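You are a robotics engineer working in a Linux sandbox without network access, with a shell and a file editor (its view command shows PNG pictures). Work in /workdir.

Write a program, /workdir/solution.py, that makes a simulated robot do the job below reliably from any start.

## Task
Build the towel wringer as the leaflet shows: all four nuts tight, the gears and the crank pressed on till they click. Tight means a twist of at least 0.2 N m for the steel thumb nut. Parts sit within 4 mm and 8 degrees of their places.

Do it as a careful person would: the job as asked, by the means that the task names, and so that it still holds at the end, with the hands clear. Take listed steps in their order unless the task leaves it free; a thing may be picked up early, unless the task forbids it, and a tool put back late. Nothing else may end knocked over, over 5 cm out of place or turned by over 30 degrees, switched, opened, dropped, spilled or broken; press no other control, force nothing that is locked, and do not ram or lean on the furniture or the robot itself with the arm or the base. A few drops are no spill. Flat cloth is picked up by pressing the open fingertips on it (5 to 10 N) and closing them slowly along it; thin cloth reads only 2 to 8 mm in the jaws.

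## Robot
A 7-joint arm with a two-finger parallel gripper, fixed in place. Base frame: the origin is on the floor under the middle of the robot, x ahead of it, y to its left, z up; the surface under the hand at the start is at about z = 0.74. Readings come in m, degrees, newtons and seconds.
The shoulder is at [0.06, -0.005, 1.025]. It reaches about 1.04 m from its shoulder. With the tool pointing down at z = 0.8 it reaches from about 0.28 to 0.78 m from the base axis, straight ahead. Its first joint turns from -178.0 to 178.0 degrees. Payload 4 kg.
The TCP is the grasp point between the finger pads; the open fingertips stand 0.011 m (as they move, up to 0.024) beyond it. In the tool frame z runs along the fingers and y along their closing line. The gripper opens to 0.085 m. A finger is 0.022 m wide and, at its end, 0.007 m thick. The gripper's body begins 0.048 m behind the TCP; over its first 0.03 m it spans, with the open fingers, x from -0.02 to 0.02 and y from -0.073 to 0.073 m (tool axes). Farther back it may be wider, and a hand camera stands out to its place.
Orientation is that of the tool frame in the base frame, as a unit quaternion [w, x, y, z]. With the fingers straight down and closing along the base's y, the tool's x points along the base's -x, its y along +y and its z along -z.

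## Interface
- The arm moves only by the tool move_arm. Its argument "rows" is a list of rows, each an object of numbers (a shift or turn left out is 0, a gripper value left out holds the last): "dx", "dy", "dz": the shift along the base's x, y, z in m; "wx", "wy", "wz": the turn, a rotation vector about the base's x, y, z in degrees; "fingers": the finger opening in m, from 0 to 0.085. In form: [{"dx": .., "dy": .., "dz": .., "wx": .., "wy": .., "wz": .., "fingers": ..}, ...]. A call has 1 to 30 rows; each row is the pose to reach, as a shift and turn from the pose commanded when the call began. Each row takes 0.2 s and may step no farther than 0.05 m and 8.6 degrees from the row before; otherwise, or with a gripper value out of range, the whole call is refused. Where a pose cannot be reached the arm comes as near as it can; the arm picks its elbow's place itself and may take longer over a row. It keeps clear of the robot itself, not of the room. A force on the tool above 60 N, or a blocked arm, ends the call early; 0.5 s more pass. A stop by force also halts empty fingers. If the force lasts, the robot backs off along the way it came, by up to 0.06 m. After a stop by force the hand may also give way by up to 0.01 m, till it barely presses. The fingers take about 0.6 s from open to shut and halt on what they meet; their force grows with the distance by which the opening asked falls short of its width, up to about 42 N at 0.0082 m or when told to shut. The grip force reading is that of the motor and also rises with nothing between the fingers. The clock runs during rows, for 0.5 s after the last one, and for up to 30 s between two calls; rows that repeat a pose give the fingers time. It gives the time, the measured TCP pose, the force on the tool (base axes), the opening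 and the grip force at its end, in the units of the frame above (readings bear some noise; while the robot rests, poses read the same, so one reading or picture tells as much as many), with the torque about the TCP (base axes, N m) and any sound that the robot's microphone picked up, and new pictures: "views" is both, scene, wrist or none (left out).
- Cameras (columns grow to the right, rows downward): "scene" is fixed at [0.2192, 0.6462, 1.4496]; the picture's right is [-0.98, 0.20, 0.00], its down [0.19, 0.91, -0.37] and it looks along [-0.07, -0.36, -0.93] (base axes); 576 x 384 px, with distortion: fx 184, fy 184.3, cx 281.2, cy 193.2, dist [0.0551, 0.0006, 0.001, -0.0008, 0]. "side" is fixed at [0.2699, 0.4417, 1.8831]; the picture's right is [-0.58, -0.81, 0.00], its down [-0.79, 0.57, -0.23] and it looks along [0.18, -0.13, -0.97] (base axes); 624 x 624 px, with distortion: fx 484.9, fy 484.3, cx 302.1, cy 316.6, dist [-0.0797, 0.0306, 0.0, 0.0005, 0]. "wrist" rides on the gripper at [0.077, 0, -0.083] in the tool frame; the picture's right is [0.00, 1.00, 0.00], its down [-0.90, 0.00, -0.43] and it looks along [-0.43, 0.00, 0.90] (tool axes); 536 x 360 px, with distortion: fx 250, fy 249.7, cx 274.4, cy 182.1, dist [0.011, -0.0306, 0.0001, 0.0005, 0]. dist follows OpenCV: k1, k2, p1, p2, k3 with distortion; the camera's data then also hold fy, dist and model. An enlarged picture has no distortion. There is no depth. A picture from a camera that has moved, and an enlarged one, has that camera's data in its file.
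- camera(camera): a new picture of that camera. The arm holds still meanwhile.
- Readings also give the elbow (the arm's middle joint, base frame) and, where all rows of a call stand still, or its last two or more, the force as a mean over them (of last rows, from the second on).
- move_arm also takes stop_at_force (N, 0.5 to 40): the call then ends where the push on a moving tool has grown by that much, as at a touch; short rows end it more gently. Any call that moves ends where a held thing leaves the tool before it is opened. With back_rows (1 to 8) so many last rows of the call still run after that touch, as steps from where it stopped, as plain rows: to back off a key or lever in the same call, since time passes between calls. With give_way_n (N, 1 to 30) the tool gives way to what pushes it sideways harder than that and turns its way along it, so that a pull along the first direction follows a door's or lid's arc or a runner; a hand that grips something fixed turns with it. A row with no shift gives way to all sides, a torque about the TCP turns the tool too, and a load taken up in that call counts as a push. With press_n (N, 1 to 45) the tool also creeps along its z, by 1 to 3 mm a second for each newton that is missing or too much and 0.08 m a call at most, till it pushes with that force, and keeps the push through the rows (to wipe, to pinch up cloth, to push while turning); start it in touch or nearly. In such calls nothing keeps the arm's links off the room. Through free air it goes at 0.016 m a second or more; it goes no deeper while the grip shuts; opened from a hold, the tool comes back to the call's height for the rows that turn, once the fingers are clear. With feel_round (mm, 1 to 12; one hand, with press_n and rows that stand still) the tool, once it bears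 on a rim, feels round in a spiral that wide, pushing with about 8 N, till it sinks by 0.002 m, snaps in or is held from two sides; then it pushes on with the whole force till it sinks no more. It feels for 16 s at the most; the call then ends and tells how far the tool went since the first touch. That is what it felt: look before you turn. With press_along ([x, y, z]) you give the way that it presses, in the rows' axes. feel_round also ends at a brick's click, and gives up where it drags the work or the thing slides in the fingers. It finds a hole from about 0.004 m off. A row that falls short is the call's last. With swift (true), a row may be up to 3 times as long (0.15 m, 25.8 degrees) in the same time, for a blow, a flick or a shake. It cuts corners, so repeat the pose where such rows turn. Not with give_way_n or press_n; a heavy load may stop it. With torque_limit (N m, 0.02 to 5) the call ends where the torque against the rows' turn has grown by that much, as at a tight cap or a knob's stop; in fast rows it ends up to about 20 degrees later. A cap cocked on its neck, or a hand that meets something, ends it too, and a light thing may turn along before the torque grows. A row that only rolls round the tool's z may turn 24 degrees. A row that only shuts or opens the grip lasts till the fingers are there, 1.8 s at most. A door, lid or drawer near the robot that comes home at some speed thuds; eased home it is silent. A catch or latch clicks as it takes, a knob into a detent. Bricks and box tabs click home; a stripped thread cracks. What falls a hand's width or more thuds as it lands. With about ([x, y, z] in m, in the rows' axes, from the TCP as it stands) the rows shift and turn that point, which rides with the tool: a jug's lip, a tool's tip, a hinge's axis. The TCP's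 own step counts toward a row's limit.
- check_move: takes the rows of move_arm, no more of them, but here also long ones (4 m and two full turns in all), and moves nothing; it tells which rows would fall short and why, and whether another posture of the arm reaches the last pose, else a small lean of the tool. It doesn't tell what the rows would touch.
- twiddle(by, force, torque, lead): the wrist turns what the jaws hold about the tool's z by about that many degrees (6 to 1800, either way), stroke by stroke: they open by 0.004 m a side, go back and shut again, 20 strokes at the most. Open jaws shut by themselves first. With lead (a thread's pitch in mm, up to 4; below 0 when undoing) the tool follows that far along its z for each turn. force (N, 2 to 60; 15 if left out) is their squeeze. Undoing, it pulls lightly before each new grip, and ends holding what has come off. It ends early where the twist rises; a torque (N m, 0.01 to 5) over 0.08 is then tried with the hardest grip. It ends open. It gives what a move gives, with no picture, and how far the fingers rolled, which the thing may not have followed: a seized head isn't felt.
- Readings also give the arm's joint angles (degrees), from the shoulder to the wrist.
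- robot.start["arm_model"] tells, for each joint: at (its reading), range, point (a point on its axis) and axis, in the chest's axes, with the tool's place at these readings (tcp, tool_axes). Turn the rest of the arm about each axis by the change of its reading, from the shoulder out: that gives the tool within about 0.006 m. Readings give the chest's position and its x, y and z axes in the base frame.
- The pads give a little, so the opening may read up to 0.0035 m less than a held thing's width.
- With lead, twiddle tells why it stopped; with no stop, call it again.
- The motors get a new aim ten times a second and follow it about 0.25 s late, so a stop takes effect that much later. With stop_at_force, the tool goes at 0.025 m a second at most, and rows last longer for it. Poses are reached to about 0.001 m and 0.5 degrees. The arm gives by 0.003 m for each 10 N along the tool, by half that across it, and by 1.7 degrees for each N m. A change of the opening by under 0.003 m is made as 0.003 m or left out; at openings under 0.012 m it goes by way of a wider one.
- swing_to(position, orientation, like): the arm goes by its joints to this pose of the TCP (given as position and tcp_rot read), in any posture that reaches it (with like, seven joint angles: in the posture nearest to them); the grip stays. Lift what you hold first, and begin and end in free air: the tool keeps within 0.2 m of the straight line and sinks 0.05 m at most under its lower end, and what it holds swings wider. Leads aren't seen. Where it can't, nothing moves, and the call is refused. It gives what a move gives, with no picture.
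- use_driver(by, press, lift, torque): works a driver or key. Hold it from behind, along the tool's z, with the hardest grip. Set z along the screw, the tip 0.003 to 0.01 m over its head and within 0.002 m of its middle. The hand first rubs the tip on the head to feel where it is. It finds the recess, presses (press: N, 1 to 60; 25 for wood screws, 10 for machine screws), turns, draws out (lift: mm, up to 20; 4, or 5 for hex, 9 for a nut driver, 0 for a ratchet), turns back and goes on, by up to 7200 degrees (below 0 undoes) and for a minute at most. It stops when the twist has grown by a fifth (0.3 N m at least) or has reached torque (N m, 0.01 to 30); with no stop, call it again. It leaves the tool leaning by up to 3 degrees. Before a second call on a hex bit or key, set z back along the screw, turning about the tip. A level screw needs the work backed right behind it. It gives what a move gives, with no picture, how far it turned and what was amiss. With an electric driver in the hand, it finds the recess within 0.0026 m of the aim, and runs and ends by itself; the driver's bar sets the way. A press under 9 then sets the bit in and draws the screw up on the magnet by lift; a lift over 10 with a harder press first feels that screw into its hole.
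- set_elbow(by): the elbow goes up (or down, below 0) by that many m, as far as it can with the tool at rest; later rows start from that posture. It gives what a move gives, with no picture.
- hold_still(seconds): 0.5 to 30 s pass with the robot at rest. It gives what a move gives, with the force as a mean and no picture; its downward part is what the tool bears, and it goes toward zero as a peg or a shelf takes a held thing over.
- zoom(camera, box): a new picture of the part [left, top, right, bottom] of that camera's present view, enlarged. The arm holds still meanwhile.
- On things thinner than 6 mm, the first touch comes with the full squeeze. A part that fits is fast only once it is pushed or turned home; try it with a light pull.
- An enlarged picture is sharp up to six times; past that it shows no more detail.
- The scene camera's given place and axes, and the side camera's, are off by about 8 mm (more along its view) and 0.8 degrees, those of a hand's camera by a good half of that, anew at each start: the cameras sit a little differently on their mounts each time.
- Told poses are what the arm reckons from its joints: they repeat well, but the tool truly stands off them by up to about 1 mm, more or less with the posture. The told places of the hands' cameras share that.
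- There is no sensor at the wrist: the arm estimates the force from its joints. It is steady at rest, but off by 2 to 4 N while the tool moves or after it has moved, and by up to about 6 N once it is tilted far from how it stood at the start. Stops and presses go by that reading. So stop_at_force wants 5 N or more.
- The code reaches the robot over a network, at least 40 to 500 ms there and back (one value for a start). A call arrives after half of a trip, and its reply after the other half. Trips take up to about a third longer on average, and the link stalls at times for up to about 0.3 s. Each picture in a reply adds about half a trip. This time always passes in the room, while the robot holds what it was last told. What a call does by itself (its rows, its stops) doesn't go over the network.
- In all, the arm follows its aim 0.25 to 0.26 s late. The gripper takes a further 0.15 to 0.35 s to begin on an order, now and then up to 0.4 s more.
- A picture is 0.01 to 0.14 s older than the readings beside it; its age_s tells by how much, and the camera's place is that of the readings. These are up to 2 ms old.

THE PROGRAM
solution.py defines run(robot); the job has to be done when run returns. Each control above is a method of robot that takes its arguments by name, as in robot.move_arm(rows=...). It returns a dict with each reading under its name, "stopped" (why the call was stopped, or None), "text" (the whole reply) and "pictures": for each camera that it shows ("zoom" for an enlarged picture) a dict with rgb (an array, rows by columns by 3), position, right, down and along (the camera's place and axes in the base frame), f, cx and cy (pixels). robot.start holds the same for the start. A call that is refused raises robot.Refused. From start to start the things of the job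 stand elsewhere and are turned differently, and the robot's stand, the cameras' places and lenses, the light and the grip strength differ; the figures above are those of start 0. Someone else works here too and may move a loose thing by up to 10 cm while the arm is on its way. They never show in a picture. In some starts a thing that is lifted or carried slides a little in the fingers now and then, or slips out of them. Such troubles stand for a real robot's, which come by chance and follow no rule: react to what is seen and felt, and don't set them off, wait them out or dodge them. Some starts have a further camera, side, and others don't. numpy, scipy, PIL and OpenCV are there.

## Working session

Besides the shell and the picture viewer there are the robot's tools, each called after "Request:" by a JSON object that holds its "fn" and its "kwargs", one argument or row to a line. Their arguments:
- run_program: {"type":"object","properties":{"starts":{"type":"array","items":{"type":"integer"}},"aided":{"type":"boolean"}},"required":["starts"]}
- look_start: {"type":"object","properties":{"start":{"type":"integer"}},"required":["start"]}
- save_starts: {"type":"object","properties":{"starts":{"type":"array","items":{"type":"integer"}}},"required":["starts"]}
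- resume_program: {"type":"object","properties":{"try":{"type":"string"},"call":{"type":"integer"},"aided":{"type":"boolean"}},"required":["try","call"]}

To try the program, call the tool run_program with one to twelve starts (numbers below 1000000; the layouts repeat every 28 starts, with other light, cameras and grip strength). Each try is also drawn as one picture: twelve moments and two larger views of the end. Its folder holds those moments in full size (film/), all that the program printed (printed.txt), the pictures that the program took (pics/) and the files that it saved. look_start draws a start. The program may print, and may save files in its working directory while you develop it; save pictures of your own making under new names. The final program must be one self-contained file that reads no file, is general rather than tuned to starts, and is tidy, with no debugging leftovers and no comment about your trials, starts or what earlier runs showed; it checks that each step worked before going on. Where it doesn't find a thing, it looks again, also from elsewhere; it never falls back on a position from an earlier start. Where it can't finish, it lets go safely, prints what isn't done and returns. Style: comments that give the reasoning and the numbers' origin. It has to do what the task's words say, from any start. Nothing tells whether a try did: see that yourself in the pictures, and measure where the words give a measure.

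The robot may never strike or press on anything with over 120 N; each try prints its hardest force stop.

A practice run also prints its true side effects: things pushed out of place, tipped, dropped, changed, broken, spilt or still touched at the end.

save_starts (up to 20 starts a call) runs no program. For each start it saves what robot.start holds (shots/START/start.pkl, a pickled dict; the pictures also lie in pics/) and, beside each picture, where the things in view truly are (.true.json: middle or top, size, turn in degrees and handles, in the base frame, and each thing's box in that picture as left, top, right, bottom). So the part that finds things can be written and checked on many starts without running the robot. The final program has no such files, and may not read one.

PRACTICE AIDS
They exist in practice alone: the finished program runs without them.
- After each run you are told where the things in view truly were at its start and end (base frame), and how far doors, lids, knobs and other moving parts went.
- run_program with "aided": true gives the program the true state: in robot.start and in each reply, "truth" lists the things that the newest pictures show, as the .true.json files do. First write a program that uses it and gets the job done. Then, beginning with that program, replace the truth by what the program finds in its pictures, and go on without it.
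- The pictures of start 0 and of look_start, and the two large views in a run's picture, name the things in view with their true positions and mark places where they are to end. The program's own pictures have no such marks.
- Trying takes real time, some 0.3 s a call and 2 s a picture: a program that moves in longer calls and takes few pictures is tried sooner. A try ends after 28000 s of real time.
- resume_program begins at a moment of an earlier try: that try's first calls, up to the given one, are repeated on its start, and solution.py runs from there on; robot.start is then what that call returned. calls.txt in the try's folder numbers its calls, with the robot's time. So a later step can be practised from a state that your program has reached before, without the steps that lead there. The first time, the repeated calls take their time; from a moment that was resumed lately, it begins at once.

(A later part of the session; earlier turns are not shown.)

```bash
cd /workdir && cat src/e_scene.py src/f_grasp.py
```

```text
# ---------------------------------------------------------------------------------------------
# What stands where, and the ways between.
# ---------------------------------------------------------------------------------------------

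class Thing:
    def __init__(self, kind, pose):
        self.kind, self.pose = kind, pose
        self.built_in = None        # its pose in the frame's axes, once it is there

    @property
    def centre(self):
        return apply(self.pose, self.kind.shape.centre)


def gap(bodies, others, enough=30.0):
    """The least distance between two lists of (shape, pose), up to enough."""
    for one, two in itertools.product(bodies, others):
        apart = norm(apply(one[1], one[0].centre) - apply(two[1], two[0].centre))
        if apart < one[0].radius + two[0].radius + max(enough, 0):
            for (shape, pose), (other, other_pose) in ((one, two), (two, one)):
                points = apply(inv(pose) @ other_pose, other.feelers)
                near = np.all(np.abs(points - shape.centre) < shape.half + max(enough, 0), axis=1)
                if near.any():
                    enough = min(enough, shape.distance(points[near]).min())
    return enough


def depth_in(outline, points):
    """How far inside a convex outline on the table each point is."""
    return -np.max(points[:, :2] @ outline.equations[:, :2].T + outline.equations[:, 2], axis=1)


def hand_bodies(pose, opening):
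    return [(finger_shape(round(opening)), pose), (WRIST_SHAPE, pose)]


def around_shoulder(bearing, radius, height):
    return apply(turn(bearing * Z), (radius, 0, height)) + SHOULDER * (1, 1, 0)


def from_shoulder(point):
    """A point's bearing and level distance from the shoulder."""
    return heading(point - SHOULDER), norm((point - SHOULDER)[:2])


def looking(eye, target, roll=0):
    """The tool pose for a look from eye at target; unrolled, the camera is on the far side."""
    along = unit(target - eye)
    right = unit(np.cross(np.cross(along, np.cross(eye - SHOULDER, Z)), along))
    return from_axes(right, np.cross(along, right), along, eye) @ turn(roll * Z) @ inv(CAMERA)


def raised(pose, height, bend):
    """Postures for a pose taken up to a height: straight up first, then farther and farther aside."""
    out = unit((apply(pose, -WRIST_TO_TCP * Z) - SHOULDER) * (1, 1, 0))
    ways = [0 * out, -10 * out] + [far * apply(turn(angle * Z), out) for far in (25, 50, 90, 150)
                                   for angle in (180, 0, 135, -135, 90, -90)]
    for way in ways if height > pose[2, 3] else ways[:1]:
        joints = posture(shift(*way[:2], max(0, height - pose[2, 3])) @ pose, bend)
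        if joints is not None:
            yield joints


class Scene:
    def __init__(self):
        self.table = 740.0
        self.things = []
        self.fixtures = []      # (shape, pose) of the racks and of the leaflet's prop
        self.frame = None
        self.extent = None      # the outline of where the kit lay at first
        self.bounds = None      # the outline that the hand keeps within, for fear of walls

    def fence(self):
        centres = np.array([thing.centre for thing in self.things])
        self.extent = ConvexHull(np.vstack([ring(at, Z, 1, np.inf)[0] for at in centres])[:, :2])
        self.bounds = ConvexHull(np.vstack([ring(SHOULDER, Z, 420, 50)[0]] + [
            ring(at, Z, 160, 50)[0] for at in centres])[:, :2])

    def of(self, kind):
        return [thing for thing in self.things if thing.kind is kind]

    def bodies(self, *left_out):
        return [(thing.kind.shape, thing.pose) for thing in self.things if thing not in left_out]

    def move(self, thing, pose):
        thing.pose = pose
        for other in self.things:
            if thing is self.frame and other.built_in is not None:
                other.pose = pose @ other.built_in

    def admits(self, thing):
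        """Whether a new thing's place is not taken by a known one."""
        return (gap([(thing.kind.shape, thing.pose)], self.bodies(), 1) > -2
                and all(norm(thing.centre - other.centre) > 12 for other in self.things))

    def room(self, bodies, *left_out, enough=30.0):
        """How far some bodies keep from the table and from all on it, up to enough."""
        corners = np.vstack([apply(pose, shape.corners) for shape, pose in bodies])
        if self.bounds:
            enough = min(enough, depth_in(self.bounds, corners).min())
        return gap(bodies, self.bodies(*left_out) + self.fixtures,
                   min(enough, corners[:, 2].min() - self.table))


# ---------------------------------------------------------------------------------------------
# Where the parts go, and how to hold them for it.
# ---------------------------------------------------------------------------------------------

class Seat:
    """A part's place in the frame's axes; the gears are at the frame's +x end.

    The part comes in against the direction out, and can first catch on something entry mm from
    home. Where the hand can't follow it all the way, it may slide the last drop mm by itself.
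    The last thread mm are screwed.
    """

    def __init__(self, kind, pose, entry, drop=0, thread=0, out=Z):
        self.kind, self.pose, self.out = kind, pose, out
        self.entry, self.drop, self.thread = entry, drop, thread


LOWER_SHAFT, UPPER_SHAFT = shift(z=82.5) @ turn(90 * Y), shift(z=126.5) @ turn(90 * Y)

# In the leaflet's order. The heights are the parts' sizes added up.
SEATS = [Seat(PAN, shift(z=12), 3),
         *[Seat(BLOCK, shift(s * UPRIGHT_X, 0, 65), 88, drop=24) for s in SIDES],
         Seat(LOWER_ROLLER, LOWER_SHAFT, 30),
         *[Seat(BOARD, shift(0, s * PEG_Y, 95), 13) for s in SIDES],
         Seat(UPPER_ROLLER, UPPER_SHAFT, 36),
         *[Seat(SADDLE, shift(s * UPRIGHT_X, 0, 138), 15, drop=10) for s in SIDES],
         *[Seat(SPRING, shift(s * UPRIGHT_X, 0, 152), 10) for s in SIDES],
         Seat(BRIDGE, shift(z=180), 22),
         *[Seat(NUT, shift(*at, 188), 14, thread=6) for at in STUDS],
         Seat(GEAR, shift(113) @ LOWER_SHAFT, 31, out=X),
         Seat(GEAR, shift(113) @ UPPER_SHAFT, 12, out=X),
         Seat(CRANK, shift(127.5) @ LOWER_SHAFT, 16, out=X)]

Grasp = namedtuple("Grasp", "pose width point cost")    # pose: the tool's, in the part's axes
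Station = namedtuple("Station", "pose play drop")       # the part's pose; mm of finger room, of fall
Plan = namedtuple("Plan", "cost thing grasp pick place")


def pinches(point, closing, approach, width, depths, cost=0.0, leans=range(-180, 180, 15),
            lean_cost=0.02):
    """Grasps round a point: leaning about the closing line, with the tips depths beyond it."""
    grasps = []
    for side, lean, (rank, depth) in itertools.product(SIDES, leans, enumerate(depths)):
        pose = (from_axes(np.cross(side * closing, approach), side * closing, approach, point)
                @ turn(lean * Y) @ shift(z=depth - fingertip(width)))
        grasps.append(Grasp(pose, width, np.array(point, float),
                            cost + 0.5 * rank + lean_cost * min(abs(lean), 60)))
    return grasps


def bar_pinches(middle, along, approach, width, depths, offsets, rolls=(0,)):
    """Grasps across a long part, best near its middle and with one end in the camera's view."""
    grasps = []
    for offset, roll in itertools.product(offsets, rolls):
        rolled = apply(turn(roll * along), approach)
        for grasp in pinches(middle + offset * along, np.cross(rolled, along), rolled, width, depths,
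                             abs(offset) / 30 + abs(roll) / 3, range(-50, 51, 10), 0.01):
            ends = apply(inv(grasp.pose @ CAMERA), middle + np.outer(SIDES, 110 * along))
            shown = np.any(np.abs(ends[:, 1]) < 0.66 * ends[:, 2])
            grasps.append(grasp._replace(cost=grasp.cost + 2 * (not shown)))
    return grasps


GRASPS = {
    PAN: bar_pinches(11 * Z, X, -Z, 54, (2, -2), (0, 15, 30)),
    BLOCK: (pinches(13 * Z, X, -Z, 23, (-2, 4)) + pinches(13 * Z, Y, -Z, 34, (4, -2), 1)
            + pinches(13 * Z, Z, X, 26, (4, -2), 1)),
    LOWER_ROLLER: bar_pinches(3 * Z, Z, X, 44, (12, 7), (0, 10, -10)),
    UPPER_ROLLER: bar_pinches(0 * Z, Z, X, 44, (12, 7), (0, 10, -10)),
    BOARD: bar_pinches(4 * Z, X, -Z, 44, (8, 5, 2, -1), (0, 20, 35, 90),
                       (0, 6, -6, 12, -12, 18, -18, 24, -24, 28, -28)),
    SADDLE: pinches(9.3 * Z, X, -Z, 23, (2, -1)) + pinches(9.3 * Z, Y, -Z, 34, (4, -1), 1),
    SPRING: pinches(13 * Z, X, -Z, 17.5, (3, -1)),
    BRIDGE: bar_pinches(4 * Z, X, -Z, 32, (8, 5, 2, -1), (0, 15, 28)),
    NUT: pinches(7.5 * Z, X, -Z, 25.5, (3, 0, -3)),
    GEAR: pinches(5 * Z, X, -Z, 44, (3, 0, -2, -4)),
    CRANK: pinches(8 * Z, Y, -Z, 22, (5, 1, -2)) + pinches(61 * X + 30 * Z, X, -Z, 18.5, (8, 4, 1), 1),
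}


def likes(kind, pose):
    """The poses in which a kind looks the same as in this one."""
    return [pose @ turn(angle * Z) for angle in range(0, 360, kind.period or 10)]


def reaches(poses, grasp):
    """(effort, part's pose) for those of the poses at which the arm can hold the grasp."""
    found = []
    for pose in poses:
        tool = pose @ grasp.pose
        joints = best_posture(tool) if tool[2, 2] < -0.2 else None
        if joints is not None:
            found.append((strain(joints) + 1 + tool[2, 2] + 3 * abs(tool[2, 1]), pose))
    return sorted(found, key=first)


def finger_play(scene, thing, pose, grasp, way, plays):
    """By how much the fingers can be open at a grasp and on the way from it; None if not at all."""
    for play in plays:
        opening = grasp.width + play
        tool = pose @ grasp.pose
        if (scene.room(hand_bodies(tool, grasp.width), thing, enough=2) >= 1.2
                and gap(hand_bodies(tool, opening), [(thing.kind.shape, pose)], 2) >= 0.5
                and all(scene.room(hand_bodies(shift(*share * way) @ tool, opening), thing,
                                   enough=2) >= 1.2 for share in (0, 0.1, 0.25, 0.6, 1))):
            return play
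    return None


def picks_of(scene, thing, grasp, reached):
    """(effort, Station) for those of the reached poses at which the fingers get at a thing."""
    for effort, pose in reached:
        back = -60 * (pose @ grasp.pose)[:3, 2]
        if best_posture(shift(*back) @ pose @ grasp.pose) is not None:
            play = finger_play(scene, thing, pose, grasp, back, (14, 9, 5))
            if play:
                yield effort + (14 - play) / 8, Station(pose, play, 0)


def places_of(scene, thing, grasp, reached, seat):
    """(effort, Station) for those of the reached poses at which the fingers can leave a thing."""
    way = scene.frame.pose[:3, :3] @ seat.out * (seat.entry + 30) if seat else 40 * Z
    for effort, pose in reached:
        if best_posture(shift(*way) @ pose @ grasp.pose) is not None:
            for drop in range(0, (seat.drop if seat else 0) + 1, 2):
                play = finger_play(scene, thing, shift(z=drop) @ pose, grasp, way, (8,))
                if play:
                    yield effort + drop / 12, Station(pose, play, drop)


def plan_move(scene, thing, start, goal, seat=None):
    """The best Plan to take a thing from start to goal (its seat, or a place on the table)."""
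    kind = thing.kind
    starts, goals = likes(kind, start), likes(kind, goal)
    options = []
    for grasp in GRASPS[kind]:
        # A nut is turned about the tool's z; the crank is pushed on by its hub.
        if seat and (kind is NUT and grasp.pose[2, 2] > -0.999 or kind is CRANK and grasp.point[0]):
            continue
        picks = reaches(starts, grasp)
        places = picks and reaches(goals, grasp)
        if places:
            options.append((grasp.cost + picks[0][0] + places[0][0], grasp, picks, places))
    best = None
    for hope, grasp, picks, places in sorted(options, key=first):
        if best and hope > best.cost - 0.2:
            break
        pick = min(itertools.islice(picks_of(scene, thing, grasp, picks), 4), key=first, default=None)
        place = pick and next(places_of(scene, thing, grasp, places, seat), None)
        if place and (not best or grasp.cost + pick[0] + place[0] < best.cost):
            best = Plan(grasp.cost + pick[0] + place[0], thing, grasp, pick[1], place[1])
    return best


def free_spots(scene, thing):
    """Spots in easy reach with the most room round them. Amid the kit, there is surely table."""
    spots = np.array([around_shoulder(bearing, radius, scene.table)
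                      for bearing in range(-88, 89, 4) for radius in range(400, 641, 30)])
    spots = spots[depth_in(scene.extent, spots) > 15]
    room = np.min([shape.distance(apply(inv(pose), spots + height * Z)) - height / 2
                   for shape, pose in scene.bodies(thing) + scene.fixtures for height in (5, 90)], 0)
    merit = np.minimum(room, thing.kind.shape.radius + 50) - norm(spots - thing.centre, axis=1) / 25
    chosen = []
    for spot in spots[np.argsort(-merit)]:
        if all(norm(spot - other) > 55 for other in chosen):
            chosen.append(spot)
    return chosen[:5]


def stopovers(scene, thing, rests):
    """Poses in which a thing can be put down, the handiest first."""
    kind = thing.kind
    for spot, rest in itertools.product(free_spots(scene, thing), rests):
        period = (kind.period or 1) if abs(rest[2, 2]) > 0.99 else 360
        for yaw in range(0, period, 45):
            pose = (shift(*spot) @ turn((from_shoulder(spot)[0] + yaw) * Z)
                    @ shift(*-apply(rest, kind.shape.centre)[:2]) @ rest)
            if gap([(kind.shape, pose)], scene.bodies(thing) + scene.fixtures) > 12:
                yield pose


def plan_stopover(scene, thing, seat):
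    """A Plan that puts a thing down where it can be gripped anew for its seat, or None."""
    goal, rests = scene.frame.pose @ seat.pose, thing.kind.rests
    for pose in stopovers(scene, thing, rests[:len(thing.kind.laid)][::-1]):
        plan = plan_move(scene, thing, thing.pose, pose)
        if plan and plan_move(scene, thing, pose, goal, seat):
            return plan
    # What lies on its head is turned over in two goes, by way of its side.
    for pose in stopovers(scene, thing, [rest for rest in rests if abs(rest[2, 2]) < 0.1]):
        plan = thing.pose[2, 2] < -0.3 and plan_move(scene, thing, thing.pose, pose)
        if plan:
            return plan
    return None


# The frame is slid by a grip across both posts of one upright, with the palm above its studs.
FRAME_GRASP = Grasp(shift(UPRIGHT_X, 0, 164) @ FINGERS_DOWN, 72, np.array([UPRIGHT_X, 0, 150]), 0)


def handy(pose, spare):
    """Whether the arm reaches the nuts and gears of a frame at this pose, with spare mm in hand."""
    tools = [shift(*at, 255) @ FINGERS_DOWN for at in STUDS]
    tools += [shift(out, 0, height) @ turn(-30 * Y) @ from_axes(Z, Y, -X, 27 * X)
              for out, height in ((118, 82), (180, 82), (160, 126))]
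    for tool, way in itertools.product(tools, spare * np.array([X, -X, Y, -Y])):
        moved = pose @ shift(*way) @ tool
        if tool[2, 2] < -0.99:      # a nut takes the hand at any roll
            moved = shift(*moved[:3, 3]) @ turn(from_shoulder(moved[:3, 3])[0] * Z) @ FINGERS_DOWN
        joints = posture(moved)
        if joints is None or joints[3] < 20:
            return False
    return True


def plan_slide(scene):
    """The least slide that makes the frame handy: its poses, and the loose things in its way.

    It is drawn by one end and turns about the other, which asks little torque of the fingers. The
    poses have the gripped end at +x.
    """
    frame, options = scene.frame, []
    riding = [thing for thing in scene.things if thing is frame or thing.built_in is not None]
    small = [thing for thing in scene.things if thing.kind.shape.radius < 70 and thing not in riding]
    for start, angle, pull in itertools.product(likes(FRAME, frame.pose), range(-80, 81, 5),
                                                range(-100, 141, 10)):
        way = [start @ turn(share * angle * Z, -UPRIGHT_X * X) @ shift(share * pull)
               for share in np.linspace(0, 1, 9)]
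        options.append((abs(angle) / 30 + norm((way[-1] - start)[:3, 3]) / 50, way))
    best = None
    for cost, way in sorted(options, key=first):
        if best and cost > best[0]:
            break
        bodies = [(FRAME.rough, pose) for pose in way[1:]]
        if (max(from_shoulder(apply(pose, UPRIGHT_X * X))[1] for pose in way) < 665
                and any(handy(pose, 10) for pose in likes(FRAME, way[-1]))
                and gap(bodies, scene.bodies(*riding, *small) + scene.fixtures) > 10):
            blocking = [thing for thing in small if gap(bodies, [(thing.kind.shape, thing.pose)]) < 14]
            if not best or cost + 2 * len(blocking) < best[0]:
                best = cost + 2 * len(blocking), way, blocking
    if not best:
        raise Trouble("there is no room to bring the frame within reach")
    return best[1:]
```

```bash
cd /workdir && cat src/g_look.py src/h_work.py
```

```text
# ---------------------------------------------------------------------------------------------
# Getting about and finding things.
# ---------------------------------------------------------------------------------------------

BUMP = 15                               # N; well over the drift of the force reading
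SURE = 0.22                             # edge support times colour likeness that counts as seen


class Scout:
    """Moves the hand through free air, and keeps the scene up to date with the hand's camera."""

    def __init__(self, robot):
        self.robot, self.arm, self.scene = robot, Arm(robot), Scene()
        self.held, self.hold = None, None       # the thing in the fingers, and its pose there
        self.mount = np.eye(4)
        picture = robot.camera(camera="wrist")["pictures"]["wrist"]
        # Above the fingers, most of the first picture is table.
        self.white = np.median(picture["rgb"][60:240].reshape(-1, 3), axis=0)
        self.lens = View(picture, self.mount, self.white)
        self.camera = inv(self.arm.pose) @ self.lens.told

    def passable(self, poses, margin):
        for pose in poses:
            bodies = hand_bodies(pose, self.arm.opening)
            if self.held:
                bodies.append((self.held.kind.shape, pose @ self.hold))
            if self.scene.room(bodies, self.held, enough=margin) < margin:
                return False
        return True

    def open_to(self, opening):
        if abs(opening - self.arm.opening) > 1.5:
            self.arm.grip(opening)

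    def above(self, pose, height, joints):
        """A posture like joints at a height, with a free straight way to a pose; None if none."""
        for option in itertools.islice(raised(pose, height, np.sign(joints[5]) or 1), 5):
            if self.passable(between(tool_pose(option), pose, 12), 1):
                return option
        return None

    def travel(self, goal):
        """Go up, over and down to a pose, no higher than the things on the way ask for."""
        arm, joints = self.arm, best_posture(goal)
        if joints is None:
            raise Trouble("a pose is out of reach")
        if np.abs(joints - arm.joints).max() < 30:
            if self.passable(between(arm.aim, goal, 12), 60):
                return self.freely(arm.move(goal))
            if self.passable(between(arm.aim, goal, 12), 3):
                return self.ease(goal)
        for height in self.scene.table + np.arange(70, 520, 30):
            rise = height > arm.aim[2, 3]
            up = self.above(arm.aim, height, arm.joints) if rise else arm.joints
            over = self.above(goal, height, joints)
            if up is not None and over is not None:
                postures = np.linspace(up, over, 2 + int(np.abs(over - up).max() / 2.5))
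                poses = [tool_pose(joints) for joints in postures]
                if self.passable(poses, 18):
                    break
        else:
            raise Trouble("there is no free way")
        if rise:
            self.freely(arm.move(poses[0], 20))
        # A swing goes straight in the joints, as was checked, only if it neither strays nor dips.
        stray = np.array([pose[:3, 3] for pose in poses])
        stray -= np.linspace(stray[0], stray[-1], len(stray))
        pieces = 1 + int(np.sqrt(max(norm(stray, axis=1).max() / 150, -stray[:, 2].min() / 35)))
        for piece in np.array_split(postures[1:], pieces):
            self.freely(arm.swing(piece))
        if norm((goal - arm.aim)[:3, 3]) > 2:
            self.ease(goal)

    def ease(self, goal):
        """Go straight to a pose near things, slowly enough to stop at an unforeseen touch."""
        start = self.arm.aim
        if self.arm.move(goal, 15, stop_at_force=BUMP):
            stopped = self.arm.reply["stopped"]
            self.arm.move(between(self.arm.aim, start, 15)[0], 5)
            self.freely(stopped)
        self.arm.trim()

    @staticmethod
    def freely(stopped):
        if stopped:
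            raise Trouble(f"a move through free air ended early ({stopped})")

    def pixel_of(self, point):
        self.lens.pose = self.arm.pose @ self.camera @ self.mount
        self.lens.hand = hand_bodies(self.arm.pose, self.arm.opening)[:1]
        return self.lens.project(point)

    def picture(self, target=None, radius=0):
        """A new view; with a target, enlarged to radius mm round it (six times at most)."""
        if target is None:
            picture = self.robot.camera(camera="wrist")["pictures"]["wrist"]
        else:
            middle, size = self.pixel_of(target), self.lens.size
            half = np.minimum(max(30, radius * self.lens.scale(target)) * size / size[1], size / 2)
            middle = np.clip(middle, half, size - half)
            box = np.r_[middle - half, middle + half].tolist()
            picture = self.robot.zoom(camera="wrist", box=box)["pictures"]["zoom"]
        view = View(picture, self.mount, self.white)
        view.hand = hand_bodies(self.arm.pose, self.arm.opening)[:1]
        return view

    def past(self, views, *left_out):
        """The views, knowing that all things but those left out may hide something."""
        for view in views:
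            view.blockers = self.scene.bodies(*left_out)
        return views

    def overview(self, bearing, radius):
        """A look at the table from 440 mm above it, where the hand clears all that stands there."""
        eye = around_shoulder(np.clip(bearing, -88, 88), 410 + 0.29 * radius, self.scene.table + 440)
        return looking(eye, around_shoulder(bearing, radius, self.scene.table))

    def find_frame(self):
        """Find the frame, and calibrate the camera's mount and the table's height on it."""
        guesses, rest = [], shift(z=self.scene.table)
        self.arm.grip(WIDE_OPEN)
        for bearing, enough in ((25, 0.55), (60, 0.3), (-10, 0.2), (-45, 0.12), (-75, 0.12)):
            self.freely(self.arm.swing([posture(self.overview(bearing, 520))]))
            view = self.picture()
            guesses += [(score * likeness([view], FRAME, pose), pose)
                        for score, pose in scan(view, FRAME, rest)]
            score, pose = max(guesses, key=first, default=(0, None))
            log("frame", score)
            if score > enough:
                break
        else:
            raise Trouble("the frame is not to be seen")
        middle = apply(pose, 110 * Z)
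        bearing, radius = from_shoulder(middle)
        views, pad_views = [], []
        for aside, nearer, roll in ((24, 90, 0), (0, 80, 75), (0, 30, 0), (-24, 90, 0), (0, 80, -75)):
            eyes = [around_shoulder(bearing + share * aside, max(420, radius - nearer) + out,
                                    self.scene.table + 420)
                    for share in (1, 0.7, 0.4) for out in (0, 30, 60, 90)]
            postures = [posture(looking(eye, middle, share * roll)) for share in (1, 0.6) for eye in eyes]
            joints = next((joints for joints in postures if joints is not None), None)
            if joints is not None:
                self.freely(self.arm.swing([joints]))
                pad_views.append((self.picture(apply(self.arm.pose, -8 * Z), 40), self.arm.pose))
                pad_views[-1][0].hand = []
                views += [self.picture(apply(pose, (s * UPRIGHT_X, 0, 120)), 95) for s in SIDES]
        self.mount, pose = calibrate(views, FRAME.shape, pose, PAD_FACES, pad_views)
        pose, support = fit(views, FRAME.shape, pose, (1, 1, 1, 0.02, 0.02, 1), (1,))
        log("mount", self.mount[:3, 3], rotvec_of(self.mount), pose[:3, 3], heading(pose[:, 0]), support, len(views))
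        if support < SURE:
            raise Trouble("the frame does not look as expected")
        self.scene.table, self.scene.frame = pose[2, 3], Thing(FRAME, pose)
        self.scene.things.append(self.scene.frame)

    def close_up(self, thing, views=(), doubt=ON_TABLE, reaches=(5, 3, 2, 1.2, 0.8)):
        """Fit a thing in a new enlarged view and the given ones: its pose, score and all views."""
        kind = thing.kind
        views = self.past([*views, self.picture(thing.centre, kind.shape.radius + 6)], thing)
        if kind is CRANK:
            doubt = np.maximum(doubt, (0, 0, 0.7, 3, 3, 0))     # it lies on its hub and handle
        pose, _ = fit(views, kind.shape, thing.pose, doubt, reaches)
        _, support = fit(views[-1:], kind.shape, pose, doubt, ())
        log("close_up", kind.name, pose[:3, 3], (pose - thing.pose)[:3, 3], rotvec_of(pose @ inv(thing.pose)), "%.2f %.2f" % (support, likeness(views[-1:], kind, pose)))
        return pose, support, views

    def confirm(self, thing, stands):
        """Refine and score a guess in an enlarged view, from the stand that shows it best."""
        outline = apply(thing.pose, thing.kind.shape.corners)

        def merit(stand):
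            return (stand[1].sees(outline, 10).mean() - norm(stand[1].eye - thing.centre) / 1500
                    + 0.03 * (norm((stand[0] - self.arm.pose)[:3, 3]) < 5))

        stand = max(stands, key=merit)[0]
        if norm((stand - self.arm.pose)[:3, 3]) > 5:
            self.travel(stand)
        thing.pose, support, views = self.close_up(thing)
        score = support * likeness(views, thing.kind, thing.pose) ** 0.6
        if score > SURE and thing.kind in SHAFT_ENDS:
            end, ways = SHAFT_ENDS[thing.kind], [thing.pose, thing.pose @ turn(180 * X)]
            shown = [fit([self.picture(apply(way, end.centre), 30)], end, way, [0.3] * 6, (1,))[1]
                     for way in ways]
            log("ends", np.array(shown))
            thing.pose = ways[int(np.argmax(shown))]
            score *= max(shown) > min(shown) + 0.1
        return score

    def search(self, kinds, stands, fallen=False):
        """Add to the scene those missing things of the kinds that the stands' views show."""
        scene = self.scene
        for kind in kinds:
            if len(scene.of(kind)) == kind.count:
                continue
            rests = [shift(z=scene.table) @ rest for rest in kind.laid + kind.rests * fallen]
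            tried = []
            for hint, pose in candidates(self.past([view for _, view in stands]), kind, rests):
                thing = Thing(kind, pose)
                plain = sum(score > 2 * SURE for score, _ in tried)
                if hint < 0.15 or len(scene.of(kind)) + plain >= kind.count:
                    break
                near = [score for score, other in tried if norm(thing.centre - other.centre) < 15]
                if scene.admits(thing) and len(near) < 2 and sum(near) < 2 * SURE:
                    log("candidate", kind.name, "%.2f" % hint, thing.centre)
                    tried.append((hint if kind is LEAFLET else self.confirm(thing, stands), thing))
            for score, thing in sorted(tried, key=first, reverse=True):
                if score > 1.4 * SURE and len(scene.of(kind)) < kind.count and scene.admits(thing):
                    scene.things.append(thing)
                    if kind in FIXTURES and not fallen:
                        scene.fixtures.append((FIXTURES[kind], thing.pose))

    def look_from(self, places):
        """The stands (tool pose, view) of overviews at those (bearing, radius) that can be got at."""
        stands = []
        for pose in itertools.starmap(self.overview, places):
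            if posture(pose) is not None and self.passable([pose], 18):
                self.travel(pose)
                self.open_to(WIDE_OPEN)
                stands.append((self.arm.pose, self.picture()))
        return stands

    def missing(self, kinds=KINDS):
        return [kind for kind in kinds if len(self.scene.of(kind)) < kind.count]

    def survey(self, kinds=KINDS, fallen=False):
        """Look over the whole table for what is missing, then again from farther out."""
        bearing, _ = from_shoulder(self.scene.frame.centre)
        rounds = ([(aside, 420) for aside in (-66, -44, -22, 0, 22, 44)]
                  + [(aside, 700) for aside in (32, 10, -12, -36)],
                  [(aside, 620) for aside in (-55, -25, 0, 20)]
                  + [(aside, 350) for aside in (33, 11, -11, -33, -55)])
        for places in rounds:
            if self.missing(kinds):
                stands = self.look_from([(bearing + aside, out) for aside, out in places])
                self.search(kinds, stands, fallen)


# ---------------------------------------------------------------------------------------------
# Taking things and putting them down.
# ---------------------------------------------------------------------------------------------

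TOUCH = 7       # N; the force reading is off by up to 4 N while the arm moves


class Handler(Scout):
    """Grips things, keeps track of how they sit in the fingers, and sets them on the table."""

    def __init__(self, robot):
        super().__init__(robot)
        self.grasp = None
        self.gripped = None     # the pose in the fingers that the held thing is expected to keep

    def feel(self, way, step, force=TOUCH):
        """Shift the tool by way, step mm a row, or till it touches; gives the mm left to go."""
        arm = self.arm
        end, left = arm.aim[:3, 3] + way, norm(way)
        for _ in range(4):
            before, stopped = left, arm.move(shift(*left * unit(way)) @ arm.aim, step,
                                             stop_at_force=force)
            left = (end - arm.pose[:3, 3]) @ unit(way)
            # The reading's drift can stop it too; only a real touch does so twice in one place.
            if not stopped or before - left < 1 or left < 2:
                break
            step = 1 if left < 10 else 2
        log("feel", way, "left %.1f" % left)
        return left

    def find_again(self, thing):
        """Look for a thing that is not where it was: nearby first, then all over the table."""
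        bearing, radius = from_shoulder(thing.centre)
        self.scene.things.remove(thing)
        stands = self.look_from([(bearing + aside, np.clip(radius - 40, 400, 720))
                                 for aside in (12, -8)])
        self.search([thing.kind], stands, fallen=True)
        self.survey([thing.kind], fallen=True)

    def take(self, plan):
        """Grip a thing as planned and lift it, looking at it till the fingers stand round it."""
        arm, thing, grasp = self.arm, plan.thing, plan.grasp
        thing.pose = plan.pick.pose
        log("take", thing.kind.name, "%.1f" % plan.cost, thing.centre, grasp.pose[:3, 3], grasp.pose[:3, 2], plan.pick.play, plan.place.drop)

        def still_there(within):
            pose, support, _ = self.close_up(thing)
            if support < SURE or norm((pose - thing.pose)[:3, 3]) > within:
                self.ease(thing.pose @ grasp.pose @ shift(z=-55))
                self.find_again(thing)
                raise Trouble("it was no longer where it had been seen")
            thing.pose = pose

        self.open_to(grasp.width + plan.pick.play)
        self.travel(thing.pose @ grasp.pose @ shift(z=-55))
        still_there(7)
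        tool = thing.pose @ grasp.pose
        self.ease(tool @ shift(z=-35))
        left = self.feel(35 * tool[:3, 2], 4)
        still_there(2.5 + thing.kind.shape.radius / 60)
        if left > 2.5:
            self.ease(tool @ shift(z=-55))
            raise Trouble("the fingers met something on their way to it")
        arm.grip(0)
        # The jaws centre it and square it up; along their faces it stays where it lay.
        off = apply(inv(arm.pose) @ thing.pose, grasp.point) - apply(inv(grasp.pose), grasp.point)
        self.held, self.grasp = thing, grasp
        self.hold = self.gripped = shift(*off * (1, 0, 1)) @ inv(grasp.pose)
        log("gripped", thing.kind.name, arm.opening, off)
        self.check_grip()
        self.feel(8 * Z, 2, 20)
        above = next(raised(arm.aim, arm.aim[2, 3] + 30, np.sign(arm.joints[5])), None)
        self.ease(tool @ shift(z=-55) if above is None else tool_pose(above))
        self.measure_hold()

    def holding(self):
        return self.held and -5 < self.arm.opening - self.grasp.width < 3

    def check_grip(self):
        if not self.holding():
            raise Trouble(f"the fingers read {self.arm.opening:.0f} mm, not {self.grasp.width:.0f}")

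    def measure_hold(self):
        """Look how the held thing sits in the fingers; gives the views, which show more besides."""
        self.check_grip()
        thing, shape, tool = self.held, self.held.kind.shape, self.arm.pose
        if shape.radius < 70:
            views = [self.picture(apply(tool @ self.hold, shape.centre), max(42, shape.radius + 5))]
        else:
            ends = apply(self.hold, np.outer(SIDES, 0.8 * shape.half * (shape.half > 70)))
            views = [self.picture(), self.picture(apply(tool, ends[np.argmax(ends[:, 0])]), 38)]
        self.past(views, thing)
        basis = tool @ shift(*apply(self.gripped, self.grasp.point))
        # One camera tells depth poorly, so the depth at which the thing was gripped holds, unless
        # the picture is clearly better explained by its having slid.
        pose, support = fit(views, shape, tool @ self.gripped, (1.2, 0.5, 0.01, 0.3, 0.4, 0.5),
                            (2, 1.2, 0.8, 0.6), basis)
        # A slide goes downward along the pads' faces, and may tilt it about the closing line.
        down = unit(-tool[2, :3] * (1, 0, 1))
        basis = basis @ from_axes(np.cross(Y, down), Y, down, 0 * Z)
        slides = [motion((0, 0, far, 0, tilt, 0)) for far in (0, 5) for tilt in (0, 7, -7)]
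        slid, better = max((fit(views, shape, basis @ slide @ inv(basis) @ tool @ self.gripped,
                                (0.1, 0.7, 4, 2, 8, 1), (4, 2.5, 1.5, 0.8), basis)
                            for slide in slides), key=itemgetter(1))
        log("hold", *[x for p, s in ((pose, support), (slid, better)) for d in [inv(basis) @ p @ inv(tool @ self.gripped) @ basis] for x in (d[:3, 3].round(1), rotvec_of(d).round(1), "%.2f" % s)], "SLID" * int(better > support + 0.08))
        if better > support + 0.08:
            pose, support, self.gripped = slid, better, inv(tool) @ slid
        if support < SURE:
            raise Trouble("it does not sit in the fingers as it should")
        self.hold, thing.pose = inv(tool) @ pose, pose
        return views

    def place_for(self, goal, seat=None):
        """The Station at goal for the thing as it now sits in the fingers, or None."""
        grasp = self.grasp._replace(pose=inv(self.gripped))
        reached = reaches(likes(self.held.kind, goal), grasp)
        return next(places_of(self.scene, self.held, grasp, reached, seat), (0, None))[1]

    def has_slid(self):
        change = self.gripped @ self.grasp.pose
        return norm(rotvec_of(change)) > 3 or norm(change[:3, 3]) > 4

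    def let_go(self, play):
        self.arm.grip(self.grasp.width + play)
        self.held.pose, self.held = self.arm.pose @ self.hold, None

    def put_down(self, place=None):
        """Set the held thing on the table, at a planned place or where there is room."""
        thing = self.held
        if place is None or self.has_slid():
            places = map(self.place_for, stopovers(self.scene, thing, thing.kind.rests))
            place = next(filter(None, places), place)
        if place is None:
            raise Trouble("there is no way to put it down")
        self.travel(shift(z=30) @ place.pose @ inv(self.hold))
        self.ease(shift(z=10) @ place.pose @ inv(self.hold))
        self.feel(-10.5 * Z, 1.5)
        self.let_go(place.play)
        self.ease(self.arm.aim @ shift(z=-50))
        thing.pose = place.pose
        thing.pose, support, _ = self.close_up(thing)
        if support < 1.5 * SURE:
            self.find_again(thing)
```

```bash
cd /workdir && cat src/i_build.py; for f in devhead.py body.py rbody.py res.py mk.sh lg.sh dev.py ed.py; do echo "#### $f"; cat $f; done
```

```text
# ---------------------------------------------------------------------------------------------
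# Building the wringer.
# ---------------------------------------------------------------------------------------------

PITCH = 1.0     # mm; the studs are M6
TIGHT = 0.3     # N m: the 0.2 that is asked for, and the 0.1 by which the torque reading wavers
STROKE = 264    # degrees of one turning stroke, well inside the last joint's range


class Fitter(Handler):
    """Builds the parts in, checking each by eye, by feel and by ear."""

    def measure_frame(self, views, near):
        """Refine the frame's pose, above all near a point."""
        frame = self.scene.frame
        pose, support = fit(self.past(views, frame), FRAME.shape, frame.pose,
                            (1.5, 1.5, 0.01, 0.001, 0.001, 0.3), (3, 2, 1.2, 0.7), shift(*near))
        shown = sum(len(match.points) for match in matches_of(views, FRAME.shape, pose, 1))
        log("frame", *[x for d in [shift(*-near) @ pose @ inv(frame.pose) @ shift(*near)] for x in (d[:2, 3], rotvec_of(d)[2:])], "%.2f" % support, shown)
        if shown > 30 and support < SURE:
            self.find_frame_again()
            raise Trouble("the frame was no longer where it had been seen")
        self.scene.move(frame, pose)

    def find_frame_again(self):
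        frame = self.scene.frame
        bearing, radius = from_shoulder(frame.centre)
        views = []
        for aside in (15, -15):
            eye = around_shoulder(bearing + aside, max(430, radius - 70), self.scene.table + 440)
            self.travel(looking(eye, frame.centre - 30 * Z))
            views.append(self.picture())
        guesses = [frame.pose] + [pose for view in views
                                  for _, pose in scan(view, FRAME, shift(z=self.scene.table))]
        pose, support = max((fit(views, FRAME.shape, guess, ON_TABLE, (10, 6, 4, 2, 1.5))
                             for guess in guesses), key=itemgetter(1))
        log("frame again", (pose - frame.pose)[:3, 3], rotvec_of(pose @ inv(frame.pose)), support)
        if support < SURE:
            raise Trouble("the frame is not to be seen")
        self.scene.move(frame, max(likes(FRAME, pose), key=lambda like: like[:, 0] @ frame.pose[:, 0]))

    def slide_frame(self, way):
        """Grip the frame, slide it through the given poses and look where it has come to stand."""
        arm, frame = self.arm, self.scene.frame
        steps = [pose @ inv(way[0]) for pose in way]
        grips = [inv(frame.pose) @ way[0] @ FRAME_GRASP.pose @ turn(roll * Z) for roll in (0, 180)]
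        postures = [[posture(step @ frame.pose @ grip) for step in steps] for grip in grips]
        grip = grips[np.argmin([max(9 if joints is None else strain(joints) for joints in path)
                                for path in postures])]
        self.open_to(WIDE_OPEN)
        self.travel(frame.pose @ grip @ shift(z=-60))
        self.measure_frame([self.picture()], arm.pose[:3, 3])
        self.ease(frame.pose @ grip @ shift(z=-15))
        if self.feel(-15 * Z, 2) > 1.5:
            raise Trouble("the fingers met something on their way to the frame")
        arm.grip(0)
        if abs(arm.opening - FRAME_GRASP.width) < 3:
            tools = [step @ arm.aim for step in steps]
            arm.follow([pose for start, end in zip(tools, tools[1:])
                        for pose in between(start, end, 3, 1.5)])
            self.scene.move(frame, shift(z=frame.pose[2, 3]) @ levelled(arm.pose @ inv(grip)))
        arm.grip(WIDE_OPEN)
        self.ease(arm.aim @ shift(z=-60))
        self.find_frame_again()

    def set_frame_handy(self):
        """Settle which end gets the gears; where neither can be worked at, slide the frame."""
        scene, frame = self.scene, self.scene.frame
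        for _ in range(10):
            for spare, pose in itertools.product((40, 20, 0), likes(FRAME, frame.pose)):
                if handy(pose, spare):
                    return scene.move(frame, pose)      # what is in by now is alike end for end
            way, blocking = plan_slide(scene)
            log("slide", (way[-1] - way[0])[:3, 3], rotvec_of(way[-1] @ inv(way[0])), [t.kind.name for t in blocking])
            if blocking:
                self.clear_away(blocking[0], [(FRAME.rough, pose) for pose in way[2::2]])
            else:
                self.slide_frame(way)
        raise Trouble("the frame could not be brought within reach")

    def clear_away(self, thing, taken):
        """Put a thing somewhere else than where the bodies taken are going to be."""
        crowded = copy.copy(self.scene)
        crowded.fixtures = crowded.fixtures + taken
        for pose in stopovers(crowded, thing, thing.kind.laid[::-1]):
            plan = plan_move(self.scene, thing, thing.pose, pose)
            if plan:
                self.take(plan)
                return self.put_down(plan.place)
        raise Trouble(f"a {thing.kind.name} is in the frame's way")

    def fetch(self, seat):
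        """Get a part for a seat into the fingers, by way of the table if need be: its Station."""
        scene, kind = self.scene, seat.kind
        goal = scene.frame.pose @ seat.pose
        for _ in range(4):
            if all(thing.built_in is not None for thing in scene.of(kind)):
                self.survey([kind], fallen=True)
            loose = [thing for thing in scene.of(kind) if thing.built_in is None]
            if not loose:
                raise Trouble("it is nowhere to be seen")
            plans = [plan_move(scene, thing, thing.pose, goal, seat) for thing in loose]
            if any(plans):
                plan = min(filter(None, plans), key=first)
                self.take(plan)
                return plan.place
            plan = next(filter(None, (plan_stopover(scene, thing, seat) for thing in loose)), None)
            if not plan:
                break
            log("stopover", plan.place.pose[:3, 3])
            self.take(plan)
            self.put_down(plan.place)
        raise Trouble("the hand can't get a fitting grip on it")

    def height(self, seat, pose):
        """How far out of its seat a part at this pose is."""
        return (inv(self.scene.frame.pose) @ pose - seat.pose)[:3, 3] @ seat.out

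    def line_up(self, seat, place):
        """Bring the held part before its seat, judging both in the same pictures: its Station."""
        frame = self.scene.frame
        home = inv(frame.pose) @ place.pose

        def tool_at(before):
            return frame.pose @ shift(*(seat.entry + before) * seat.out) @ home @ inv(self.hold)

        # A nut hides its stud, so it is held beside it for the looks.
        aside = shift(-24 * (seat.kind is NUT))
        for before in (12, 5):
            if self.has_slid():
                place = self.place_for(frame.pose @ seat.pose, seat)
                if not place:
                    raise Trouble("it has slid too far in the fingers")
                home = inv(frame.pose) @ place.pose
            if norm((tool_at(before) - self.arm.aim)[:3, 3]) > 30:
                self.travel(tool_at(30))
            self.ease(tool_at(before) @ aside)
            self.measure_frame(self.measure_hold(), apply(frame.pose @ home, seat.kind.shape.centre))
        self.ease(tool_at(3))
        return place

    def slide_in(self, seat, end):
        """Push the held part along its way till it is end mm from home; tells if it got there."""
        arm, out = self.arm, self.scene.frame.pose[:3, :3] @ seat.out

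        def height():
            return self.height(seat, arm.pose @ self.hold)

        for _ in range(3):
            # Slowly where it may catch, faster in between, and slowly again at the end.
            for mark, step in ((seat.entry - 6, 1), (end + 5, 3), (end, 1)):
                if end <= mark < height() - 0.5 and self.feel((mark - height()) * out, step) > 2.5:
                    break
            log("slid to %.1f of %.1f" % (height(), end))
            if height() < end + 3.5:
                return True
            early = height() - seat.entry
            if early > 1.2:
                # It stands out of the fingers farther than was thought, which also misled the eye.
                self.hold = self.gripped = shift(*-early * out @ arm.pose[:3, :3]) @ self.gripped
                return False
            before = height()
            arm.follow([arm.aim] * 3, press_n=8, feel_round=3, press_along=(-out).tolist())
            log("FELT to %.1f" % height())
            if height() > before - 1.5:
                break
        return False

    def press_on(self, out):
        """Press harder and harder till it clicks; from about 30 N on, the frame would slide."""
        for force in (10, 14, 18, 22, 27):
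            self.arm.follow([self.arm.aim] * 10, press_n=force, press_along=(-out).tolist())
            if "snap" in self.arm.heard or "click" in self.arm.heard:
                return True
        return False

    def insert(self, seat, place):
        """Put the held part into its seat and let go of it."""
        arm, thing, frame = self.arm, self.held, self.scene.frame
        for _ in range(3):
            place = self.line_up(seat, place)
            out, arm.heard = frame.pose[:3, :3] @ seat.out, ""
            # A part that is not dropped is aimed a little past its place, so that it is felt to bear.
            there = self.slide_in(seat, place.drop or seat.thread - 1.5)
            if seat.kind in (GEAR, CRANK):
                there = self.height(seat, arm.pose @ self.hold) < 8 and self.press_on(out)
            if there:
                break
            self.check_grip()
            self.feel((seat.entry + 12 - self.height(seat, arm.pose @ self.hold)) * out, 3, 20)
        else:
            raise Trouble("it does not go in")
        self.let_go(place.play)
        thing.built_in = min(likes(seat.kind, seat.pose),
                             key=lambda like: norm(rotvec_of(inv(frame.pose @ like) @ thing.pose)))
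        thing.pose = frame.pose @ thing.built_in
        if not seat.thread:
            self.ease(shift(*45 * out) @ arm.aim)
        return thing

    def screw_down(self, seat, nut):
        """Run a nut down its stud in long strokes, then try it with the torque."""
        arm, frame = self.arm, self.scene.frame
        upright = turn(from_shoulder(nut.centre)[0] * Z) @ FINGERS_DOWN
        opening, left = self.grasp.width + 9, seat.thread

        def tool_at(roll):
            # The fingertips end 3.5 mm above the nut's foot, which keeps them off the bridge.
            foot = apply(frame.pose @ seat.pose, left * Z)[2]
            return shift(*nut.pose[:2, 3], foot + 3.5 + fingertip(24)) @ upright @ turn(roll * Z)

        def roll(by, opening, **options):
            return arm.follow([arm.aim @ turn(angle * Z) for angle in
                               (*np.linspace(0, by, int(abs(by) / 22.1) + 2), by)], opening, **options)

        def go_to(angle):
            self.freely(roll(angle - rotvec_of(inv(upright) @ arm.aim)[2], opening))
            self.ease(tool_at(angle))

        def measure():
            # Two looks from opposite sides give its axis and its height.
            nut.pose, views = frame.pose @ seat.pose @ shift(z=left), []
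            for angle in (90, -90):
                self.freely(roll(angle - rotvec_of(inv(upright) @ arm.aim)[2], opening))
                views.append(self.picture(nut.centre, 25))
            nut.pose, support = fit(self.past(views, nut), NUT.shape, nut.pose,
                                    (1.5, 1.5, 3, 0.1, 0.1, 0.1), (4, 3, 2, 1.2, 0.8))
            log("nut at", (inv(frame.pose @ seat.pose) @ nut.pose)[:3, 3], support)
            if support < SURE or norm((inv(frame.pose @ seat.pose) @ nut.pose)[:2, 3]) > 3:
                raise Trouble("it is not on its stud")
            return self.height(seat, nut.pose)

        left = measure()
        for _ in range(4):
            for _ in range(int(max(left + 0.3, 0) / PITCH * 360 / STROKE) + 1):
                left = max(0, left - PITCH * STROKE / 360)
                go_to(-STROKE / 2)
                if roll(STROKE, 0, torque_limit=1.5 * TIGHT) and left < 1.5:
                    break
            go_to(-90)
            tight = arm.call("twiddle", by=360, torque=TIGHT, lead=PITCH)
            go_to(90)
            left = measure()
            if tight and left < 1.5:
                return self.ease(shift(z=30) @ arm.aim)
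        raise Trouble("it does not get tight")

    def inspect(self, seat, thing):
        """Whether a part sits in its place, judged from where it shows well."""
        arm, shape = self.arm, thing.kind.shape

        def merit(pose, joints):
            self.lens.pose, self.lens.hand = pose @ CAMERA, hand_bodies(pose, arm.opening)[:1]
            seen = self.past([self.lens], thing)[0].sees(self.lens.trace(thing.kind.rough, thing.pose)[0])
            return min(seen.mean(), 0.6) - np.abs(joints - arm.joints).max() / 600

        options = [(merit(arm.aim, arm.joints) + 0.1, arm.aim)]
        for side, slope, roll in itertools.product(range(0, 360, 30), (40, 60, 80), (0, 60, -60)):
            way = (self.scene.frame.pose @ turn(side * Z) @ turn(-slope * Y))[:3, 0]
            pose = looking(thing.centre + (235 + shape.radius / 2) * way, thing.centre, roll)
            if posture(pose) is not None:
                options.append((merit(pose, posture(pose)), pose))
        pose = next(pose for _, pose in sorted(options, key=first, reverse=True)
                    if pose is arm.aim or self.passable([pose], 20))
        if pose is not arm.aim:
            self.travel(pose)
        pose, support, _ = self.close_up(thing, (), (1, 1, 2, 1, 1, 1), (3, 2, 1.2, 0.8))
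        # The task allows 4 mm and 8 degrees.
        return (support > SURE and norm((pose - thing.pose)[:3, 3]) < 3.8
                and norm(rotvec_of(pose @ inv(thing.pose))) < 6)

    def build_in(self, seat):
        thing = self.insert(seat, self.fetch(seat))
        if seat.thread:
            self.screw_down(seat, thing)
        elif not self.inspect(seat, thing):
            log("NOT SEATED")

    def recover(self):
        """After a trouble: have the fingers empty and clear, and know where the part is."""
        arm, thing = self.arm, self.held
        if self.holding():
            self.put_down()
        elif thing:
            self.let_go(8)
            self.ease(arm.aim @ shift(z=-30))
            self.find_again(thing)

    def persist(self, step, *arguments):
        """Do a step, starting it afresh after a trouble."""
        for left in range(5, -1, -1):
            try:
                self.recover()
                return step(*arguments)
            except Trouble as trouble:
                log("TROUBLE", trouble)
                if not left:
                    raise

    def look_round(self):
        scene = self.scene
        if not scene.frame:
            self.find_frame()
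        self.survey()
        scene.fence()
        log("missing", [kind.name for kind in self.missing()])

    def stand_clear(self):
        if self.holding():
            self.put_down()
        self.held = None
        self.travel(self.overview(from_shoulder(self.arm.pose[:3, 3])[0], 450))
#### devhead.py


# ---- development only ----
import pickle, time, traceback
np.set_printoptions(precision=2,suppress=True,linewidth=220)
LOG=open('log.txt','w')
def log(*a): print(*a,file=LOG,flush=True)
SKIP=('stopped','text','time_s','position','tcp_rot','wrist_force','torque','width','grasp_force','elbow','chest position','chest axes','truth','pictures',"joints allow a turn about the tool's z of",'arm_model','joint angles')
class Rec:
    def __init__(s,r): s.r=r;s.start=r.start;s.Refused=r.Refused;s.n=0;s.meta=[];s.last=r.start;s.t0=time.time()
    def __getattr__(s,name):
        def f(**kw):
            s.n+=1;k={a:(len(b) if a=='rows' else np.round(b,2).tolist() if isinstance(b,(list,float)) else b) for a,b in kw.items() if a not in('position','orientation','camera','box')}
            try: r=getattr(s.r,name)(**kw)
            except s.Refused as e: log('  #%d'%s.n,name,k,'REFUSED',e);raise
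            if name in('camera','zoom'):
                c={a:b for a,b in list(r['pictures'].values())[0].items() if a!='rgb'}
                c.update(p=np.array(s.last['position']),R=Rotation.from_quat(np.roll(s.last['tcp_rot'],-1)).as_matrix(),width=s.last['width'],truth=r.get('truth'),call=s.n,name=name)
                s.meta.append(c);pickle.dump(s.meta,open('meta.pkl','wb'));log('  #%d'%s.n,name,'pic',len(s.meta)-1)
            else:
                s.last=r
                log('  #%d'%s.n,name,k,'t',r['time_s'],np.array(r['position'])*1e3,'F',r['wrist_force'],'w %.1f'%(r['width']*1e3),r['grasp_force'],'q',np.round(r['joint angles']).astype(int).tolist(),r['stopped'] or '',{a:b for a,b in r.items() if a not in SKIP} or '')
            return r
        return f
import base64, io, zlib
NAMED={k.name:k for k in KINDS};NAMED.update({'fx'+k.name:s for k,s in FIXTURES.items()});NAMED.update({'seat%d'%i:s for i,s in enumerate(SEATS)})
def dump_state(w):
    class P(pickle.Pickler):
        def persistent_id(s,o):
            if o is w.robot:return 'robot'
            if isinstance(o,type) and globals().get(o.__name__) is o and o.__module__==Thing.__module__:return 'cls'+o.__name__
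            for n,k in NAMED.items():
                if k is o:return n
    w.lens.rgb=None
    b=io.BytesIO();P(b).dump(w);return base64.b64encode(zlib.compress(b.getvalue())).decode()
def load_state(s,robot):
    class U(pickle.Unpickler):
        def persistent_load(s,n):return robot if n=='robot' else globals().get(n[3:],Fitter) if n.startswith('cls') else NAMED[n]
    return U(io.BytesIO(zlib.decompress(base64.b64decode(s)))).load()
def checkpoint(w,tag):
    open('state_%s.txt'%tag,'w').write('%d %s'%(w.robot.n,dump_state(w)));log('== checkpoint',tag,'call',w.robot.n,'real %.0f'%(time.time()-w.robot.t0))
#### body.py
def job(w,first_seat=-1,last=19):
    try:
        if first_seat<0: w.persist(w.look_round);checkpoint(w,'survey')
        for i in range(max(first_seat,0),last):
            if i==1: w.persist(w.set_frame_handy);checkpoint(w,'handy')
            w.persist(w.build_in,SEATS[i]);checkpoint(w,'s%d'%i)
        w.stand_clear();w.picture();log('ALL DONE')
    except Exception: log(traceback.format_exc())
def run(robot): job(Fitter(Rec(robot)))
#### rbody.py
def run(robot):
    w=resume(robot);job(w,17)
#### res.py
import sys,glob
# usage: res.py run start tag  -> builds solution.py that resumes there
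d=glob.glob('/workdir/runs/%03d_start%s*'%(int(sys.argv[1]),sys.argv[2]))[0]
n,s=open(d+'/state_%s.txt'%sys.argv[3]).read().split()
src=''.join(open(f).read() for f in sorted(glob.glob('/workdir/src/*.py'))+['/workdir/devhead.py','/workdir/body.py'])
src+='\nSTATE=%r\ndef resume(robot):\n    robot=Rec(robot);robot.n=%s;w=load_state(STATE,robot);w.__class__=globals().get("Dev",Fitter);return w\n'%(s,n)+open('/workdir/rbody.py').read()
open('/workdir/solution.py','w').write(src);compile(src,'s','exec');print(d.split('/')[-1],n)
#### mk.sh
cd /workdir; cat src/*.py devhead.py body.py > solution.py
#### lg.sh
# usage: lg.sh run [start] : compact log
d=$(ls -d /workdir/runs/$(printf %03d $1)_start${2:-*} | head -1)
sed -E "s/ q \[[^]]*\]//; s/move_arm/mv/; s/'stop_at_force'/saf/; s/\{'rows': /{/; s/\{'like': [^}]*\}//; s/.mean force.: \[[^]]*\]//; s/; the commanded pose is now the measured one.*//; s/the force on the tool changed.*/touch/; s/ +/ /g" $d/log.txt | cut -c1-${W:-200}
#### dev.py
from pk import *
import time
for f in sorted(glob.glob('/workdir/src/*.py')): exec(compile(open(f).read(),f,'exec'))
np.set_printoptions(precision=2,suppress=True,linewidth=200)
def tool(c):
    T=shift(*c['p']*1000);T[:3,:3]=c['R'];return T
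def draw(v,items,sc=1,col=(255,0,255),im=None):
    if im is None: im=cv2.resize(gam(v.rgb),None,fx=sc,fy=sc,interpolation=cv2.INTER_CUBIC)
    for sh,T in items:
        P,px,_=v.trace(sh,T)
        for p in px[v.sees(P)]:
            x,y=np.round((p+.5)*sc-.5).astype(int);im[y,x]=col
            if sc>1: im[y,x+1]=col
    return im
exec(open('/workdir/devhead.py').read().replace("open('log.txt','w')","sys.stdout"))
def state(run,start,tag): return load_state(open(rundir(run,start)+'/state_%s.txt'%tag).read().split()[1],None)
#### ed.py
def sub(f,*pairs):
    p='/workdir/src/'+f if not f.startswith('/') else f
    import glob
    p=glob.glob(p+'*')[0];s=open(p).read()
    for a,b in zip(pairs[::2],pairs[1::2]):
        if isinstance(a,tuple):
            i=s.index(a[0]);j=s.index(a[1],i) if a[1] else len(s);s=s[:i]+b+s[j:]
        else:
            assert s.count(a)==1,(s.count(a),a);s=s.replace(a,b)
    open(p,'w').write(s)
```

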